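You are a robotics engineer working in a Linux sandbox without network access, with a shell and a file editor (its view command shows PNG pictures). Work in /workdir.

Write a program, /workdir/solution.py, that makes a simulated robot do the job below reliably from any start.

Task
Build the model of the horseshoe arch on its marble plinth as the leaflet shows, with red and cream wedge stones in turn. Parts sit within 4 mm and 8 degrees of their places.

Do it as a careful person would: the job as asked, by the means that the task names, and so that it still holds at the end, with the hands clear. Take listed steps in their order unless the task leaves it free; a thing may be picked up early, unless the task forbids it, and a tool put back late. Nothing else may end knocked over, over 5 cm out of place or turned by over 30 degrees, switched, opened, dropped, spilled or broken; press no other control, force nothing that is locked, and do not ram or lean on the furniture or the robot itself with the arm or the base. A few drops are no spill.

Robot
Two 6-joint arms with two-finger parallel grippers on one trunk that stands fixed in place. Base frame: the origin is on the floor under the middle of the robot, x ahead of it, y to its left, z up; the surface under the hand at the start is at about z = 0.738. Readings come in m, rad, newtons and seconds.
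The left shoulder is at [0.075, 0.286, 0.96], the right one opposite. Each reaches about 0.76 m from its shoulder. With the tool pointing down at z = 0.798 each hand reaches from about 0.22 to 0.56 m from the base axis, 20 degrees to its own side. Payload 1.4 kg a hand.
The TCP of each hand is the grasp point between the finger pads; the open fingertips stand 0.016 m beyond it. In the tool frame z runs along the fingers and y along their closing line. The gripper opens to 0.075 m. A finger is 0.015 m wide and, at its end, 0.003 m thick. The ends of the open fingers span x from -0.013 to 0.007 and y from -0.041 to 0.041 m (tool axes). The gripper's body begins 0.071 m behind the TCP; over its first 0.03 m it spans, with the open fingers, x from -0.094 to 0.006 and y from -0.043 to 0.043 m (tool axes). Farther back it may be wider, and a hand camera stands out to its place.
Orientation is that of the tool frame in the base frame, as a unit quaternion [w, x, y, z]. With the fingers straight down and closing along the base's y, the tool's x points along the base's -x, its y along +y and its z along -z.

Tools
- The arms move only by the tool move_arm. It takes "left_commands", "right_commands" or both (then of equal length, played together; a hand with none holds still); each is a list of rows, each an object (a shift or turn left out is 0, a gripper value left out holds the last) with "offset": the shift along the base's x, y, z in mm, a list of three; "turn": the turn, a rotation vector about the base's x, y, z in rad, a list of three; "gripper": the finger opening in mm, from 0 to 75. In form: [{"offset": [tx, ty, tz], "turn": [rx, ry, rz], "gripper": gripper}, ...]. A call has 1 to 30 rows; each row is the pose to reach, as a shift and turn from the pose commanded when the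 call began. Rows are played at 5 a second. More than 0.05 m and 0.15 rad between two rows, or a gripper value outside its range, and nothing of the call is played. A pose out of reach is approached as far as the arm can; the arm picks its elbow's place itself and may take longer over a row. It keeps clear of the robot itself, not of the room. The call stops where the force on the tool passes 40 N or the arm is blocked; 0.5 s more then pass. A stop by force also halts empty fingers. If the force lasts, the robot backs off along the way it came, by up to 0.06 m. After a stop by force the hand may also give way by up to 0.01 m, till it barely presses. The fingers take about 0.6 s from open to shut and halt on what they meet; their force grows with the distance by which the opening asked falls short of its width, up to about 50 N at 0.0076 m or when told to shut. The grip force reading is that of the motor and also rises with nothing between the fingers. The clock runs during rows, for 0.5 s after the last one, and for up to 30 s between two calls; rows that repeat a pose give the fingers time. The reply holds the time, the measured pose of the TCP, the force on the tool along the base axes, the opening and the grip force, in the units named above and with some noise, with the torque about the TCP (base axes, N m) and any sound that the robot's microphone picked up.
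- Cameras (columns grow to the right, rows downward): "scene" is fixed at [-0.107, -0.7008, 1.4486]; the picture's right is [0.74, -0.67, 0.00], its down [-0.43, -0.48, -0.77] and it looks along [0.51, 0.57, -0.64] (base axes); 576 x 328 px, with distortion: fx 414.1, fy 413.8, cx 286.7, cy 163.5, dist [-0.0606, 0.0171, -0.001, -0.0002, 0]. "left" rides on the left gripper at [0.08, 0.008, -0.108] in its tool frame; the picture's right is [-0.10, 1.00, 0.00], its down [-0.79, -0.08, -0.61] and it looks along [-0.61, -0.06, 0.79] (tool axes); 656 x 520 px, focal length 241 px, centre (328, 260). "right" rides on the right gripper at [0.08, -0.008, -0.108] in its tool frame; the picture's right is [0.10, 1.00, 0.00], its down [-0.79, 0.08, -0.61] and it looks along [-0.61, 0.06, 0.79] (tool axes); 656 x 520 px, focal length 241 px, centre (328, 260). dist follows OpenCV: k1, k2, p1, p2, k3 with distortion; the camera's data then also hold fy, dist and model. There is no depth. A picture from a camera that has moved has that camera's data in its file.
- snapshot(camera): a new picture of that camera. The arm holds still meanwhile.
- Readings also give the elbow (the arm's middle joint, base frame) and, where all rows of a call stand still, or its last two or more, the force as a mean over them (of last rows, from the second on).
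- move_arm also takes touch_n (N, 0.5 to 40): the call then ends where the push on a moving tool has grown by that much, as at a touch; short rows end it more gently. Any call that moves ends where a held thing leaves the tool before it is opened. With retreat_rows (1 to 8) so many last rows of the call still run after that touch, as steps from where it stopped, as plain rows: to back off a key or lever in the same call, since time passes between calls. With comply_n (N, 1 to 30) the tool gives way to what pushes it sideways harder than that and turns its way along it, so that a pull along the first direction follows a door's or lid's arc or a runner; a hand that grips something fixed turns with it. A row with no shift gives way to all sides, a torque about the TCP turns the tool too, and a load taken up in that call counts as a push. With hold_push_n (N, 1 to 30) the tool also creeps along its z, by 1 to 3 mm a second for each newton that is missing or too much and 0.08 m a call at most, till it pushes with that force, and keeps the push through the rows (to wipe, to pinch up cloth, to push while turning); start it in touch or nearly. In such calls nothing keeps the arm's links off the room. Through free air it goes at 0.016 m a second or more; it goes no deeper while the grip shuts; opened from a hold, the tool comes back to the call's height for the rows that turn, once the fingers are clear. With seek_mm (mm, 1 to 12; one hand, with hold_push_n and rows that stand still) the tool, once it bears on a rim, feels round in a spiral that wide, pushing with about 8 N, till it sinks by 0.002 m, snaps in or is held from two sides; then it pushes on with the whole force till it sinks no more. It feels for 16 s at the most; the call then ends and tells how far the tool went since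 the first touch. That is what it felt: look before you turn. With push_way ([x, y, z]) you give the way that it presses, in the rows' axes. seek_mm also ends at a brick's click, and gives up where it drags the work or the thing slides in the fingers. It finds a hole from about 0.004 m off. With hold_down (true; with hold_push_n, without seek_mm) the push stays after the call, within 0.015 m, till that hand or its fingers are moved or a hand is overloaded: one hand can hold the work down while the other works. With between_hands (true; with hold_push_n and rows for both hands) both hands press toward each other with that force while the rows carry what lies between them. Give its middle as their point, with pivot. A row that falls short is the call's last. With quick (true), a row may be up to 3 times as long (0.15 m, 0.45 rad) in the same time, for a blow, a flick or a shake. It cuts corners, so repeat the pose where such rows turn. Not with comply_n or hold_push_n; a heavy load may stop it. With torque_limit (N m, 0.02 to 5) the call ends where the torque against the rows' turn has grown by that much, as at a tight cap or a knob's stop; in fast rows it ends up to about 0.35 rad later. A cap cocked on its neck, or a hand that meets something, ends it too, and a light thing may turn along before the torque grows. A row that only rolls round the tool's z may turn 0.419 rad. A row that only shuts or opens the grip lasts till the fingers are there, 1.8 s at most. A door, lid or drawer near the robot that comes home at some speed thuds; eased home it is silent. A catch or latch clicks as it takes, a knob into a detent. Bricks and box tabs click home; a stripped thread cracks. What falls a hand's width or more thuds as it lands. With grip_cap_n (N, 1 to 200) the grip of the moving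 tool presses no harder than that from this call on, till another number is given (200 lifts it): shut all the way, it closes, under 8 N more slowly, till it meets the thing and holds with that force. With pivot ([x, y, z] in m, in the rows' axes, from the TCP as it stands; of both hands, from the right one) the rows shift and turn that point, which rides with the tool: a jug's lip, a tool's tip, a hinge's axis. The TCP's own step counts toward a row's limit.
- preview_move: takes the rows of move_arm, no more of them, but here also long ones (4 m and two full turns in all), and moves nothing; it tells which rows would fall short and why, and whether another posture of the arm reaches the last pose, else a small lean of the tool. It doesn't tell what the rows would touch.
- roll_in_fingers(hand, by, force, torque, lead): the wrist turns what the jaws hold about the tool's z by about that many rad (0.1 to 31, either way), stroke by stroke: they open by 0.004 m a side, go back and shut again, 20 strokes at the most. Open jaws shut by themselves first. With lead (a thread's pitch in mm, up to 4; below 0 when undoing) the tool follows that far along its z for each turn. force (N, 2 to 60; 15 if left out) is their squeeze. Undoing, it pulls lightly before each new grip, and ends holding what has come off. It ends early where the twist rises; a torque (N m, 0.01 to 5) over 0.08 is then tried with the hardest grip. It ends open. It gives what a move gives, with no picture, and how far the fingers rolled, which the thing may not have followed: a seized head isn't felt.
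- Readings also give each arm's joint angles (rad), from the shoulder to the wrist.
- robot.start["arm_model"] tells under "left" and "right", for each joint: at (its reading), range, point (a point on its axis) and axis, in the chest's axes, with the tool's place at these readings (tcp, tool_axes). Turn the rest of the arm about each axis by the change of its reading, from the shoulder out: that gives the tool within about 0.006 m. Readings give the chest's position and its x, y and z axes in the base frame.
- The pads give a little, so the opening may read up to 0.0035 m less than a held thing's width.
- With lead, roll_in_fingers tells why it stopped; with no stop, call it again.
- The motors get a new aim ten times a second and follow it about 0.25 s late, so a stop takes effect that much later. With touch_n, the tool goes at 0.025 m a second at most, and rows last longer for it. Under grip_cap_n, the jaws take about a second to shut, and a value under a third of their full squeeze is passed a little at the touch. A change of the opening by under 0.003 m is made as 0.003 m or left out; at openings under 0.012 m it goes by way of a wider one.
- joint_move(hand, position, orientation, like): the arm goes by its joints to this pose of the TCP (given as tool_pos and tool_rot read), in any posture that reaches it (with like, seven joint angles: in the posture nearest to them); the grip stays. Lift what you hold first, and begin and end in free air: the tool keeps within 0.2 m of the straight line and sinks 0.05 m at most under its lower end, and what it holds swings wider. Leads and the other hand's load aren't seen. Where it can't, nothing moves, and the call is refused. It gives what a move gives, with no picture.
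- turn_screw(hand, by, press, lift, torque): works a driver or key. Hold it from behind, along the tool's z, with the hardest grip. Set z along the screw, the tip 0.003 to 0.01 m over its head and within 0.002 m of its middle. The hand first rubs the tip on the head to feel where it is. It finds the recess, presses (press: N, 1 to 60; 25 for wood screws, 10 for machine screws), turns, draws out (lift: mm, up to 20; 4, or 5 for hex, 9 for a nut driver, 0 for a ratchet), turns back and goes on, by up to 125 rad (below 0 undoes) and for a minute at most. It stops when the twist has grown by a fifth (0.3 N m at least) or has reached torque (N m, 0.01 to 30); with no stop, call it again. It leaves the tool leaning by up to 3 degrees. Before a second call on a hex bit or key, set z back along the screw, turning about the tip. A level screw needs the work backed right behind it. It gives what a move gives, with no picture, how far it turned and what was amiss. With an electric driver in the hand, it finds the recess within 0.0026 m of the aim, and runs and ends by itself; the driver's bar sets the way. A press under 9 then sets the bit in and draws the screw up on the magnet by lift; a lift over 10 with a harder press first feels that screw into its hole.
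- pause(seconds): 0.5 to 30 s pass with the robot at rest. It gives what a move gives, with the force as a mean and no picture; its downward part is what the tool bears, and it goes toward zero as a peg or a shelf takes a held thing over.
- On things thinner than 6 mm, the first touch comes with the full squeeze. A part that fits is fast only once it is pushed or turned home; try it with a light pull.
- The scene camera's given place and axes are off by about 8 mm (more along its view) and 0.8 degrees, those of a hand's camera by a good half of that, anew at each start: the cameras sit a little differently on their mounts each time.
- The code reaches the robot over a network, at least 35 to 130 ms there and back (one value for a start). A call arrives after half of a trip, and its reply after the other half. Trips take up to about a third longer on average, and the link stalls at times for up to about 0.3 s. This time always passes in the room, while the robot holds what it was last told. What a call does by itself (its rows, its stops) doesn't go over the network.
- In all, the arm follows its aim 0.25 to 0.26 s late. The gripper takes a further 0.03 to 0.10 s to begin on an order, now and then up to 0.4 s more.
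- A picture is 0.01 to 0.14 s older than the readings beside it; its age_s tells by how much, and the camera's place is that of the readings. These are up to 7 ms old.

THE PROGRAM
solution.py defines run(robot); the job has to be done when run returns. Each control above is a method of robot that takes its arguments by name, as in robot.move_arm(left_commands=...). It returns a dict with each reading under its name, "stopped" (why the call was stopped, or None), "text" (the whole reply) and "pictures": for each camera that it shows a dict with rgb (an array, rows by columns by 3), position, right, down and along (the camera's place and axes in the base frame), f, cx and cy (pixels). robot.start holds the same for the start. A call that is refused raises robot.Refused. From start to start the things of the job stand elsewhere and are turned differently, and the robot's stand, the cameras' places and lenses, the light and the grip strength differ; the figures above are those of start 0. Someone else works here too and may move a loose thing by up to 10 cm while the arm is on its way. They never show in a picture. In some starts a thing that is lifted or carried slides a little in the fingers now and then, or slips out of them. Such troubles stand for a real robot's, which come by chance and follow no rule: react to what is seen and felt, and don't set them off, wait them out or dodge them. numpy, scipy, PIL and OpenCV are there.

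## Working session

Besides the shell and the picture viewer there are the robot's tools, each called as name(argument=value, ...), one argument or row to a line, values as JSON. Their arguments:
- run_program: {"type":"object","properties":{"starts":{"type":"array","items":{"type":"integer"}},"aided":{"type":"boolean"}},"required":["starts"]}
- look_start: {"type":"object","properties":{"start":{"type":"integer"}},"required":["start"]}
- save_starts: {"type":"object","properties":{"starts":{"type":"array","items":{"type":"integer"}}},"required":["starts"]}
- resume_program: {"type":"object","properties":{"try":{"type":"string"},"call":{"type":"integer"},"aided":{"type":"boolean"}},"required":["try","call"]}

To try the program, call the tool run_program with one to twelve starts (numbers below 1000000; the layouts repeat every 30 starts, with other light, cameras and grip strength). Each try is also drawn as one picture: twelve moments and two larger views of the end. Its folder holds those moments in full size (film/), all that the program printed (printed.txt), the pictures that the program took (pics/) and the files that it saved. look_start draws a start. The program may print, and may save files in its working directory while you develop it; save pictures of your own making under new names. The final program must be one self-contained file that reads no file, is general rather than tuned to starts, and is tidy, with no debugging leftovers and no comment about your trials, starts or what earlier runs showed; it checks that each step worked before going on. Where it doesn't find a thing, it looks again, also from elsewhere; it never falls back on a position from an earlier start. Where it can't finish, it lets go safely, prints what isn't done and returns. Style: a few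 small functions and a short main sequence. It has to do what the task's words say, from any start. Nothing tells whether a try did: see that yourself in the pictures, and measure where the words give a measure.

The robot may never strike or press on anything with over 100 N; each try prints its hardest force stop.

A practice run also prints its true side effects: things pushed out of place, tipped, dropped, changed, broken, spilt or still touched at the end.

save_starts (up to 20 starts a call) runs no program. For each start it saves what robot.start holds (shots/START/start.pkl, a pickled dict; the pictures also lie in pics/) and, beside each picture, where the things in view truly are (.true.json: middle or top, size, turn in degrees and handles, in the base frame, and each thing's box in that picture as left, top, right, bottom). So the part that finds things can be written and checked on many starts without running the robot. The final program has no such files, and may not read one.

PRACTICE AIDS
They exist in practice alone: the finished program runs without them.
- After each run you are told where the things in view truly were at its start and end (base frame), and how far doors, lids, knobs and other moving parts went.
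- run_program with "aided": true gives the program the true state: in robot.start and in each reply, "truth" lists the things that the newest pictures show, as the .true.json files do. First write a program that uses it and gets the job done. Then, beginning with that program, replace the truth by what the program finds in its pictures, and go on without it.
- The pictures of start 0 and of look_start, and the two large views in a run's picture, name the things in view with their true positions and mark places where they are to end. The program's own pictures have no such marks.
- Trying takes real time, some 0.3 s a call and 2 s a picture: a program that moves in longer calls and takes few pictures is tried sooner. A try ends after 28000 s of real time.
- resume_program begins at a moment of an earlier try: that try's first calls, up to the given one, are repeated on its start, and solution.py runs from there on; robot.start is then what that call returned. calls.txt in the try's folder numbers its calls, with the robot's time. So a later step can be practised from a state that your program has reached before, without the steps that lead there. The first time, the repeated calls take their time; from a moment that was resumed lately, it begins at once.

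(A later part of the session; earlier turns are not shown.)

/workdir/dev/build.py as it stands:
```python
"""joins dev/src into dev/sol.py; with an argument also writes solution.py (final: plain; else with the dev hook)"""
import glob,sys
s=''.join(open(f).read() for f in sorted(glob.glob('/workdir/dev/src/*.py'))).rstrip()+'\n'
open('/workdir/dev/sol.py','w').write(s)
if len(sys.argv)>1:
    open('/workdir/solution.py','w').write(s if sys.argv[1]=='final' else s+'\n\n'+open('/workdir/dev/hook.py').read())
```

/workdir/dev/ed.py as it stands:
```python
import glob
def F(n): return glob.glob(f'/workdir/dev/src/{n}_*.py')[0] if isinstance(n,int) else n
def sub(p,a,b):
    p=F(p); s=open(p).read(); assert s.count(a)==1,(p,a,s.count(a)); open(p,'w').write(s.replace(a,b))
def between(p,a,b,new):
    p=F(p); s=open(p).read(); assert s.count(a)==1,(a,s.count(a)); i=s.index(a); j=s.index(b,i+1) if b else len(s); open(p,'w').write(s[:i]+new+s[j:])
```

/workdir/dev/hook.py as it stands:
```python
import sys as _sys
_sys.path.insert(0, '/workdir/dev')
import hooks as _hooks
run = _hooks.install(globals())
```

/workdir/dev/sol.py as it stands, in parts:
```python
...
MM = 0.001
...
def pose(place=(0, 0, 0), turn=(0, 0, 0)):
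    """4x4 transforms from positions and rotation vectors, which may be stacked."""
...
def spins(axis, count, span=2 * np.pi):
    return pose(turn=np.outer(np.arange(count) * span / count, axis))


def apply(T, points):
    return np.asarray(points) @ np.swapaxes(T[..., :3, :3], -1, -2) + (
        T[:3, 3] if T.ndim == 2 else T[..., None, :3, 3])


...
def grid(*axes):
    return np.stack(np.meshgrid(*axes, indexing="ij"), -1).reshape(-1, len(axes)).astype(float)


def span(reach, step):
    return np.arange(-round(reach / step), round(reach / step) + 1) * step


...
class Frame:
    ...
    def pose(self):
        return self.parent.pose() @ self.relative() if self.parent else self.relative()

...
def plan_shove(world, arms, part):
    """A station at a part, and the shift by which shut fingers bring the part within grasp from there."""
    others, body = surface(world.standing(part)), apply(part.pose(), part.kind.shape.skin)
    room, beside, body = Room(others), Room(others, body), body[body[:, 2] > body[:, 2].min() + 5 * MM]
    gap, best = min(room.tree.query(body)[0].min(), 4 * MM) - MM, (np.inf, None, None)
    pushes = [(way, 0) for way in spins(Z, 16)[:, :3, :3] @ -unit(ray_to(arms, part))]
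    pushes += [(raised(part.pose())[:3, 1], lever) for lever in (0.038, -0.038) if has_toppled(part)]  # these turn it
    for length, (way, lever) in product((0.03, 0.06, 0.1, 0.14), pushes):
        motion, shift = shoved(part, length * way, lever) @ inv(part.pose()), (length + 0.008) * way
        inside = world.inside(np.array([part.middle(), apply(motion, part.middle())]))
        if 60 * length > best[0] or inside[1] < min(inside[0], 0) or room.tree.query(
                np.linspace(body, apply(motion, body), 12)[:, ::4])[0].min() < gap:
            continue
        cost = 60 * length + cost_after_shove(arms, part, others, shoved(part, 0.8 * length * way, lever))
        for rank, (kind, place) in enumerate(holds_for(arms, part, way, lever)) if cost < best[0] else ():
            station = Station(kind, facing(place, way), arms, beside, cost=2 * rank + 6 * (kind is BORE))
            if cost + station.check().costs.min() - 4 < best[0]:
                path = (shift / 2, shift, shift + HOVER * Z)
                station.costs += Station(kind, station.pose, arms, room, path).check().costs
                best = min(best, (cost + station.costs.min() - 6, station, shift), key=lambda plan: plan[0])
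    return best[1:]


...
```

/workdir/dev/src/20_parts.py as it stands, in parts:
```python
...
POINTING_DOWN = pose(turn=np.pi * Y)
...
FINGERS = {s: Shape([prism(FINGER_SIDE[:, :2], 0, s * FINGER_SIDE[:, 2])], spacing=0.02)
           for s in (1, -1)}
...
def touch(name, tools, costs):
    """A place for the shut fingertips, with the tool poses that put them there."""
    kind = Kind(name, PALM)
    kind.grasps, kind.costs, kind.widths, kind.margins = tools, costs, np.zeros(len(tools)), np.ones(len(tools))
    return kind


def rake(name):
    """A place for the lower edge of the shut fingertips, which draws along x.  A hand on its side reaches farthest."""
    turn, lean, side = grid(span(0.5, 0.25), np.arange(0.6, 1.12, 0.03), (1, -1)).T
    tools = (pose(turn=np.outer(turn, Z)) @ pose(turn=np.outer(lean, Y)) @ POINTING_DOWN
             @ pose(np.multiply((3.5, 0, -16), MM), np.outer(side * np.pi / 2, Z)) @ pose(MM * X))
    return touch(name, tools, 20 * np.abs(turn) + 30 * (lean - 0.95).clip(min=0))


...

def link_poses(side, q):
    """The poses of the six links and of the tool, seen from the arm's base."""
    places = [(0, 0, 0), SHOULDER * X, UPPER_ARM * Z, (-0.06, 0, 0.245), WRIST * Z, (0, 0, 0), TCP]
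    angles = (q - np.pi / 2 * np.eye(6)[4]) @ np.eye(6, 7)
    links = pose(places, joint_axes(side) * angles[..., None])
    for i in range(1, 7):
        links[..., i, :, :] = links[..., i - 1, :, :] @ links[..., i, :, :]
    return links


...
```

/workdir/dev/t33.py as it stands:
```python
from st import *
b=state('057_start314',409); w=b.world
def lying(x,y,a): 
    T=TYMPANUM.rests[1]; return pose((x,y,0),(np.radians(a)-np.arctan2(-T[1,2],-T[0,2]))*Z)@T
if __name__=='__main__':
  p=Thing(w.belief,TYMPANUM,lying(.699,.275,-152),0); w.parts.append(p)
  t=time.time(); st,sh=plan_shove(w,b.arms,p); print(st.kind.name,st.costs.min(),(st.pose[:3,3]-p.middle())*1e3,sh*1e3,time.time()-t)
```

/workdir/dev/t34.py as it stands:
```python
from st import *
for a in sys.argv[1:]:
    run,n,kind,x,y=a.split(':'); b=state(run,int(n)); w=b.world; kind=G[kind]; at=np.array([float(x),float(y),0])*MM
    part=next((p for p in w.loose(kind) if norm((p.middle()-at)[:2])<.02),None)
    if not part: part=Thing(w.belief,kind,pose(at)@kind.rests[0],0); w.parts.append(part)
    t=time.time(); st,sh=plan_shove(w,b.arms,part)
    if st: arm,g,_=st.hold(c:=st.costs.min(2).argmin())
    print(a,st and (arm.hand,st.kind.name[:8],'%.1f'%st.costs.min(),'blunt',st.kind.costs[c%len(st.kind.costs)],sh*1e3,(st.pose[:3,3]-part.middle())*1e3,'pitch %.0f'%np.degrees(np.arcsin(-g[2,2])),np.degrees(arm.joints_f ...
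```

```bash
cd /workdir/dev; export OMP_NUM_THREADS=1; cat > e34.py <<'EOF'
from ed import *
between(20,'def rake(','def link_poses','''def rake(name, roll, x):
    """A place for the lower edge of the shut fingertips, at this x of the tool, from which they draw along x.

    The hand lies on its side, by the roll, since so it reaches farthest.
    """
    turn, lean, side = grid(span(0.5, 0.25), np.arange(0.6, 1.12, 0.03), (1, -1)).T
    tools = pose(turn=np.outer(turn, Z)) @ pose(turn=np.outer(lean, Y)) @ POINTING_DOWN @ pose(turn=np.outer(side * roll, Z))
    tips = (np.outer(side, 3.5 * Y) + (x, 0, 16)) * MM
    return touch(name, tools @ pose(-tips), 12 * np.abs(turn) + 30 * (lean - 0.97).clip(min=0))


def hook(name, needed, wanted):
    """A place for one corner of the shut fingertips, which hooks onto an edge there and draws it along x.

    The tips have to stand out from the fingers in the needed directions, and should in the wanted ones.
    Each is given by its degrees from straight up and round from x; the first picks the corner.
    """
    tools = (spins(Z, 24)[:, None, None] @ pose(turn=np.outer(span(1.2, 0.24), X))[:, None] @ spins(Y, 60)).reshape(-1, 4, 4)
    corners = np.concatenate([finger.corners for finger in FINGERS.values()])
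    directions = Rotation.from_euler("yz", needed + wanted, degrees=True).apply(Z)
    foremost = corners[(apply(tools, corners) @ directions.T).argmax(1)]
    blunt = foremost[..., 2] < corners[:, 2].max()
    usable = ~blunt[:, :len(needed)].any(1)
    return touch(name, (tools @ pose(-foremost[:, 0]))[usable], 2.5 * blunt[usable].sum(1))


BROW = rake("far edge of a part's top", 1.47, -5.5)  # the finger's back lies level across the edge
BORE = rake("rim of a bore", 1.89, 5.5)  # one corner dips in
FLANGE = hook("underside of a flange", [(66, 0), (172, 180)], [(62, 20), (62, -20), (52, 0)])


''')
sub(50,"cost=2 * rank + 6 * (kind is BORE))","cost=2 * rank + 8 * (kind is BORE))")
EOF
python e34.py; python build.py x
python - <<'EOF'
from st import *
for K in (BROW,BORE):
    T=K.grasps[len(K.grasps)//2+6:][:2]; c=np.concatenate([f.corners for f in FINGERS.values()]); c=c[c[:,2]>.015]
    for t in T: print(np.degrees(np.arcsin(t[2,0])),np.degrees(np.arcsin(-t[2,2])),(apply(t,c)*1e3).round(1).tolist())
EOF
python t34.py 072_start327:115:FOOT:689:42 072_start327:115:CAPITAL:749:524 072_start327:115:RED:774:346 072_start335:183:CAPITAL:805:-313 > ../tmp/a.txt 2>&1 & (python t34.py 072_start335:183:FOOT:775:-145 057_start317:195:FOOT:799:-287 057_start322:316:FOOT:749:-8 074_start322:223:CAPITAL:780:420; python t33.py) >../tmp/b.txt 2>&1; wait; cat ../tmp/a.txt ../tmp/b.txt | sed 's/np.float64//;s/array//g'
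```

```text
4.7283567118996865 34.99605166744096 [[-2.6, 10.6, 3.8], [-2.0, -0.8, 2.8], [-0.6, 10.9, 0.9], [0.0, -0.5, -0.0], [-2.6, 10.6, 3.8], [-2.0, -0.8, 2.8], [-4.6, 10.2, 6.6], [-4.0, -1.2, 5.7]]
4.7283567118996865 34.99605166744096 [[-2.6, -10.6, 3.8], [-2.0, 0.8, 2.8], [-4.6, -10.2, 6.6], [-4.0, 1.2, 5.7], [-2.6, -10.6, 3.8], [-2.0, 0.8, 2.8], [-0.6, -10.9, 0.9], [0.0, 0.5, -0.0]]
-14.896334238776367 34.996051667440966 [[-1.9, 1.1, 2.7], [-4.0, -9.8, 5.7], [0.0, 0.0, 0.0], [-2.1, -10.9, 3.0], [-1.9, 1.1, 2.7], [-4.0, -9.8, 5.7], [-3.8, 2.2, 5.4], [-5.9, -8.7, 8.4]]
-14.896334238776367 34.996051667440966 [[-1.9, -1.1, 2.7], [-4.0, 9.8, 5.7], [-3.8, -2.2, 5.4], [-5.9, 8.7, 8.4], [-1.9, -1.1, 2.7], [-4.0, 9.8, 5.7], [0.0, 0.0, 0.0], [-2.1, 10.9, 3.0]]
072_start327:115:FOOT:689:42 ('left', 'far edge', '14.6', 'blunt', (0.0), ([-38. ,  -0.1,   0. ]), ([28.1,  0. , 10. ]), 'pitch 47', ([ 20.8,  84.3,  27.7,  31.2, 105.2, 110.1])) 4s
072_start327:115:CAPITAL:749:524 ('left', 'rim of a', '39.4', 'blunt', (7.500000000000014), ([  -8.5, -107.7,    0. ]), ([ 0.2,  2. , 15. ]), 'pitch 32', ([-14.3,  83.7,  33.5,  17.2, 126.9,  95.5])) 1s
072_start327:115:RED:774:346 ('left', 'far edge', '12.3', 'blunt', (0.0), ([-96.9, -47.7,   0. ]), ([25.8, 12.4, 18.1]), 'pitch 35', ([ -4.2,  86.3,  29.9,  15. , 109.6, 106.7])) 5s
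072_start335:183:CAPITAL:805:-313 ('right', 'rim of a', '22.5', 'blunt', (0.0), ([-62.4,  27.1,   0. ]), ([ 1.8, -0.8, 15. ]), 'pitch 35', ([ -0.9,  79.8,  40.1,   6. , 109.4,  81.9])) 2s
072_start335:183:FOOT:775:-145 ('right', 'far edge', '20.6', 'blunt', (6.0), ([-58.5, -90.8,   0. ]), ([15.3, 22.8, 11. ]), 'pitch 37', ([  13.4,   81.4,   41.2,    3.7,   78.7, -108.1])) 2s
057_start317:195:FOOT:799:-287 ('right', 'rim of a', '32.9', 'blunt', (4.20000000000001), ([-99. , -43.1,   0. ]), ([ 1.8,  0.8, 11. ]), 'pitch 26', ([ -1.1,  88.5,  32.1,   2.9,  68.7, -80.5])) 1s
057_start322:316:FOOT:749:-8 ('left', 'rim of a', '37.1', 'blunt', (3.3000000000000163), ([-100.1,   40.5,    0. ]), ([ 1.9, -0.7, 11. ]), 'pitch 28', ([19.5, 91.2, 24.3,  1.4, 88.2, 70.7])) 3s
074_start322:223:CAPITAL:780:420 ('left', 'far edge', '18.8', 'blunt', (3.3000000000000163), ([-32.2, -20.1,   0. ]), ([24.5, 14.9, 15. ]), 'pitch 28', ([ -9. ,  87.6,  33. ,  -1.6, 110.5, 106.8])) 2s
far edge of a part's top 6.558033 [54.1 19.6 21.4] [-101.3  -37.4    0. ] 13.883025169372559
```

run_program(
  starts=[327,335,317,322,65],
  aided=true,
)

```text
start 327: the program ran to its end; ended at 586 s after 266 calls; force stops 0; side effects: none; picture: runs/075_start327/film.png
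truly, at the start (base frame, m): marble plinth middle [0.592, 0.118, 0.83], turned -93.0 degrees; column foot middle [0.69, 0.055, 0.758], turned -77.0 degrees; column shaft middle [0.641, 0.525, 0.785], turned 172.0 degrees; column capital middle [0.728, 0.544, 0.762], turned 0.0 degrees; springer block middle [0.555, 0.358, 0.768], turned -177.0 degrees; column foot middle [0.475, -0.204, 0.758], turned -136.0 degrees; column shaft middle [0.754, 0.151, 0.785], turned -174.0 degrees; column capital middle [0.711, -0.201, 0.762], turned -139.0 degrees; springer block middle [0.516, -0.304, 0.768], turned 99.0 degrees; tympanum panel middle [0.532, 0.509, 0.794], turned -121.0 degrees; red wedge stone middle [0.476, 0.321, 0.762], turned -86.0 degrees; cream wedge stone middle [0.545, -0.064, 0.762], turned -96.0 degrees; red wedge stone middle [0.76, 0.368, 0.762], turned -79.0 degrees; cream wedge stone middle [0.557, -0.153, 0.762], turned -99.0 degrees; red wedge stone middle [0.461, 0.049, 0.762], turned -82.0 degrees; cream wedge stone middle [0.631, 0.304, 0.762], turned -92.0 degrees
truly, at the end (base frame, m): marble plinth middle [0.547, 0.12, 0.83], turned -80.0 degrees; column foot middle [0.66, 0.067, 0.758], turned -75.0 degrees; column shaft middle [0.662, 0.435, 0.785], turned 141.0 degrees; column capital middle [0.695, 0.534, 0.762], turned 2.0 degrees; springer block middle [0.555, 0.358, 0.768], turned -177.0 degrees; column foot middle [0.56, 0.048, 0.78], turned -91.0 degrees; column shaft middle [0.754, 0.151, 0.785], turned -174.0 degrees; column capital middle [0.711, -0.201, 0.762], turned -139.0 degrees; springer block middle [0.516, -0.304, 0.768], turned 99.0 degrees; tympanum panel middle [0.532, 0.509, 0.794], turned -121.0 degrees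; red wedge stone middle [0.476, 0.321, 0.762], turned -86.0 degrees; cream wedge stone middle [0.545, -0.064, 0.762], turned -96.0 degrees; red wedge stone middle [0.662, 0.34, 0.762], turned -75.0 degrees; cream wedge stone middle [0.557, -0.153, 0.762], turned -99.0 degrees; cream wedge stone middle [0.615, 0.398, 0.762], turned -177.0 degrees; red wedge stone middle [0.64, -0.061, 0.762], turned -74.0 degrees
4 setbacks; calls 266 pics 72 cpu 107 MB 509 real 607; stopped by dev

start 335: the program ran to its end; ended at 618 s after 280 calls; force stops 0; side effects: none; picture: runs/075_start335/film.png
truly, at the start (base frame, m): marble plinth middle [0.584, -0.007, 0.829], turned -85.0 degrees; column foot middle [0.685, -0.041, 0.757], turned -113.0 degrees; column shaft middle [0.683, 0.13, 0.784], turned 67.0 degrees; column capital middle [0.579, 0.254, 0.761], turned 169.0 degrees; springer block middle [0.664, 0.337, 0.767], turned -134.0 degrees; column foot middle [0.765, -0.161, 0.757], turned 139.0 degrees; column shaft middle [0.577, -0.399, 0.784], turned 70.0 degrees; column capital middle [0.793, -0.328, 0.761], turned -138.0 degrees; springer block middle [0.646, -0.32, 0.767], turned 53.0 degrees; tympanum panel middle [0.42, 0.299, 0.794], turned -87.0 degrees; red wedge stone middle [0.436, 0.184, 0.762], turned -92.0 degrees; cream wedge stone middle [0.559, -0.195, 0.762], turned -119.0 degrees; red wedge stone middle [0.658, 0.204, 0.762], turned -112.0 degrees; cream wedge stone middle [0.572, -0.319, 0.762], turned -87.0 degrees; red wedge stone middle [0.477, -0.052, 0.762], turned -55.0 degrees; cream wedge stone middle [0.446, 0.106, 0.762], turned -103.0 degrees
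truly, at the end (base frame, m): marble plinth middle [0.474, -0.023, 0.829], turned -84.0 degrees; column foot middle [0.685, -0.041, 0.757], turned -113.0 degrees; column shaft middle [0.683, 0.13, 0.784], turned 67.0 degrees; column capital middle [0.579, 0.254, 0.761], turned 169.0 degrees; springer block middle [0.664, 0.337, 0.767], turned -134.0 degrees; column foot middle [0.481, -0.095, 0.779], turned 170.0 degrees; column shaft middle [0.577, -0.399, 0.784], turned 70.0 degrees; column capital middle [0.774, -0.334, 0.761], turned -136.0 degrees; springer block middle [0.51, -0.317, 0.767], turned -90.0 degrees; tympanum panel middle [0.42, 0.299, 0.794], turned -87.0 degrees; red wedge stone middle [0.436, 0.184, 0.762], turned -92.0 degrees; cream wedge stone middle [0.559, -0.195, 0.762], turned -119.0 degrees; red wedge stone middle [0.658, 0.204, 0.762], turned -112.0 degrees; cream wedge stone middle [0.572, -0.319, 0.762], turned -87.0 degrees; red wedge stone middle [0.587, 0.327, 0.762], turned -29.0 degrees; cream wedge stone middle [0.502, 0.291, 0.762], turned -2.0 degrees
3 setbacks; calls 280 pics 74 cpu 92 MB 409 real 637; stopped by dev

start 317: the program ran to its end; ended at 486 s after 229 calls; force stops 0; side effects: none; picture: runs/075_start317/film.png
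truly, at the start (base frame, m): marble plinth middle [0.583, 0.015, 0.829], turned 83.0 degrees; column foot middle [0.679, 0.044, 0.757], turned 171.0 degrees; column shaft middle [0.744, 0.372, 0.784], turned -96.0 degrees; column capital middle [0.636, 0.28, 0.762], turned 6.0 degrees; springer block middle [0.726, 0.451, 0.767], turned -11.0 degrees; column foot middle [0.793, -0.294, 0.757], turned 124.0 degrees; column shaft middle [0.631, -0.16, 0.784], turned -5.0 degrees; column capital middle [0.438, -0.372, 0.762], turned -148.0 degrees; springer block middle [0.546, -0.435, 0.767], turned -23.0 degrees; tympanum panel middle [0.534, 0.465, 0.794], turned -165.0 degrees; red wedge stone middle [0.526, 0.276, 0.762], turned -85.0 degrees; cream wedge stone middle [0.569, -0.191, 0.762], turned -108.0 degrees; red wedge stone middle [0.653, 0.206, 0.762], turned -122.0 degrees; cream wedge stone middle [0.481, -0.289, 0.762], turned -103.0 degrees; red wedge stone middle [0.463, -0.021, 0.762], turned -64.0 degrees; cream wedge stone middle [0.523, 0.2, 0.762], turned -122.0 degrees
truly, at the end (base frame, m): marble plinth middle [0.471, 0.026, 0.829], turned 86.0 degrees; column foot middle [0.679, 0.044, 0.757], turned 171.0 degrees; column shaft middle [0.744, 0.372, 0.784], turned -96.0 degrees; column capital middle [0.636, 0.28, 0.762], turned 6.0 degrees; springer block middle [0.726, 0.451, 0.767], turned -11.0 degrees; column foot middle [0.465, -0.046, 0.779], turned 164.0 degrees; column shaft middle [0.631, -0.16, 0.784], turned -5.0 degrees; column capital middle [0.438, -0.372, 0.762], turned -148.0 degrees; springer block middle [0.546, -0.435, 0.767], turned -23.0 degrees; tympanum panel middle [0.534, 0.465, 0.794], turned -165.0 degrees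; red wedge stone middle [0.526, 0.276, 0.762], turned -85.0 degrees; cream wedge stone middle [0.569, -0.191, 0.762], turned -108.0 degrees; red wedge stone middle [0.653, 0.206, 0.762], turned -122.0 degrees; cream wedge stone middle [0.481, -0.289, 0.762], turned -103.0 degrees; red wedge stone middle [0.649, 0.382, 0.762], turned 0.0 degrees; cream wedge stone middle [0.523, 0.2, 0.762], turned -122.0 degrees
1 setbacks; calls 229 pics 59 cpu 64 MB 376 real 502; stopped by dev

start 322: the program ran to its end; ended at 976 s after 439 calls; force stops 0; side effects: none; picture: runs/075_start322/film.png
truly, at the start (base frame, m): marble plinth middle [0.626, 0.005, 0.829], turned -86.0 degrees; column foot middle [0.755, 0.135, 0.757], turned -124.0 degrees; column shaft middle [0.625, 0.485, 0.784], turned -159.0 degrees; column capital middle [0.777, 0.429, 0.761], turned 61.0 degrees; springer block middle [0.618, 0.359, 0.767], turned 2.0 degrees; column foot middle [0.753, 0.003, 0.757], turned -14.0 degrees; column shaft middle [0.816, -0.258, 0.784], turned -137.0 degrees; column capital middle [0.624, -0.358, 0.761], turned 91.0 degrees; springer block middle [0.739, -0.371, 0.767], turned 2.0 degrees; tympanum panel middle [0.514, 0.312, 0.794], turned -116.0 degrees; red wedge stone middle [0.485, 0.1, 0.762], turned -83.0 degrees; cream wedge stone middle [0.618, -0.221, 0.762], turned -85.0 degrees; red wedge stone middle [0.678, 0.273, 0.762], turned -58.0 degrees; cream wedge stone middle [0.672, -0.184, 0.762], turned -93.0 degrees; red wedge stone middle [0.508, -0.092, 0.762], turned -117.0 degrees; cream wedge stone middle [0.639, 0.196, 0.762], turned -98.0 degrees
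truly, at the end (base frame, m): marble plinth middle [0.485, -0.008, 0.829], turned -86.0 degrees; column foot middle [0.722, 0.144, 0.757], turned -124.0 degrees; column shaft middle [0.625, 0.485, 0.784], turned -159.0 degrees; column capital middle [0.76, 0.431, 0.767], turned 79.0 degrees; springer block middle [0.618, 0.358, 0.767], turned 0.0 degrees; column foot middle [0.481, 0.064, 0.779], turned -6.0 degrees; column shaft middle [0.816, -0.258, 0.784], turned -137.0 degrees; column capital middle [0.624, -0.358, 0.761], turned 91.0 degrees; springer block middle [0.739, -0.371, 0.767], turned 2.0 degrees; red wedge stone middle [0.581, 0.26, 0.762], turned 0.0 degrees; cream wedge stone middle [0.618, -0.221, 0.762], turned -85.0 degrees; red wedge stone middle [0.678, 0.273, 0.762], turned -58.0 degrees; cream wedge stone middle [0.672, -0.184, 0.762], turned -93.0 degrees; red wedge stone middle [0.55, -0.183, 0.762], turned -179.0 degrees; red wedge stone middle [0.691, -0.276, 0.762], turned -53.0 degrees; cream wedge stone middle [0.552, -0.26, 0.762], turned -180.0 degrees
6 setbacks; calls 439 pics 110 cpu 121 MB 572 real 918; stopped by dev

start 65: the program ran to its end; ended at 668 s after 299 calls; force stops 0; side effects: none; picture: runs/075_start65/film.png
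truly, at the start (base frame, m): marble plinth middle [0.584, -0.007, 0.83], turned -85.0 degrees; column foot middle [0.685, -0.041, 0.758], turned -113.0 degrees; column shaft middle [0.683, 0.13, 0.785], turned 67.0 degrees; column capital middle [0.579, 0.254, 0.762], turned 169.0 degrees; springer block middle [0.664, 0.337, 0.768], turned -134.0 degrees; column foot middle [0.765, -0.161, 0.758], turned 139.0 degrees; column shaft middle [0.577, -0.399, 0.785], turned 70.0 degrees; column capital middle [0.793, -0.328, 0.762], turned -138.0 degrees; springer block middle [0.646, -0.321, 0.768], turned 53.0 degrees; tympanum panel middle [0.421, 0.298, 0.794], turned -87.0 degrees; red wedge stone middle [0.436, 0.184, 0.762], turned -92.0 degrees; cream wedge stone middle [0.559, -0.195, 0.762], turned -119.0 degrees; red wedge stone middle [0.658, 0.204, 0.762], turned -112.0 degrees; cream wedge stone middle [0.572, -0.319, 0.762], turned -88.0 degrees; red wedge stone middle [0.477, -0.052, 0.762], turned -55.0 degrees; cream wedge stone middle [0.446, 0.106, 0.762], turned -103.0 degrees
truly, at the end (base frame, m): marble plinth middle [0.474, -0.023, 0.83], turned -84.0 degrees; column foot middle [0.685, -0.041, 0.758], turned -113.0 degrees; column shaft middle [0.683, 0.13, 0.785], turned 67.0 degrees; column capital middle [0.579, 0.254, 0.762], turned 169.0 degrees; springer block middle [0.664, 0.337, 0.768], turned -134.0 degrees; column foot middle [0.481, -0.095, 0.78], turned 111.0 degrees; column shaft middle [0.577, -0.399, 0.785], turned 70.0 degrees; column capital middle [0.778, -0.335, 0.762], turned -138.0 degrees; springer block middle [0.632, -0.4, 0.768], turned 1.0 degrees; tympanum panel middle [0.421, 0.298, 0.794], turned -87.0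 degrees; red wedge stone middle [0.436, 0.184, 0.762], turned -92.0 degrees; cream wedge stone middle [0.559, -0.195, 0.762], turned -119.0 degrees; red wedge stone middle [0.658, 0.204, 0.762], turned -112.0 degrees; cream wedge stone middle [0.572, -0.319, 0.762], turned -88.0 degrees; red wedge stone middle [0.61, -0.46, 0.762], turned -29.0 degrees; cream wedge stone middle [0.502, 0.294, 0.762], turned 1.0 degrees
3 setbacks; calls 299 pics 78 cpu 89 MB 378 real 672; stopped by dev
```

```bash
cd /workdir/dev; cat cfg.json; echo; cat cfg0.json; echo; wc -l src/*.py; cat build.py; ls /workdir/runs | tail -20
```

```text
{"max_time": 1000, "trace": ["survey", "look_at", "inspect", "pick", "place", "advance_to", "push_home", "set_aside", "make_room", "pull_rod", "draw_plinth_near", "fetch_shut_in", "shove", "raise_panel", "free", "push_plinth", "push"], "stop_after": 1}
{"max_time": 4500, "trace": ["survey", "look_at", "inspect", "pick", "place", "advance_to", "push_home", "set_aside", "make_room", "pull_rod", "draw_plinth_near", "fetch_shut_in", "shove", "raise_panel", "free", "push_plinth", "push"]}
   166 src/10_geometry.py
   291 src/20_parts.py
   291 src/30_belief.py
   397 src/40_finding.py
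   466 src/50_planning.py
   716 src/60_acting.py
  2327 total
"""joins dev/src into dev/sol.py; with an argument also writes solution.py (final: plain; else with the dev hook)"""
import glob,sys
s=''.join(open(f).read() for f in sorted(glob.glob('/workdir/dev/src/*.py'))).rstrip()+'\n'
open('/workdir/dev/sol.py','w').write(s)
if len(sys.argv)>1:
    open('/workdir/solution.py','w').write(s if sys.argv[1]=='final' else s+'\n\n'+open('/workdir/dev/hook.py').read())
072_start330
072_start331
072_start332
072_start333
072_start334
072_start335
073_start327
074_start2023
074_start2049
074_start21
074_start317
074_start322
074_start327
074_start335
074_start65
075_start317
075_start322
075_start327
075_start335
075_start65
```

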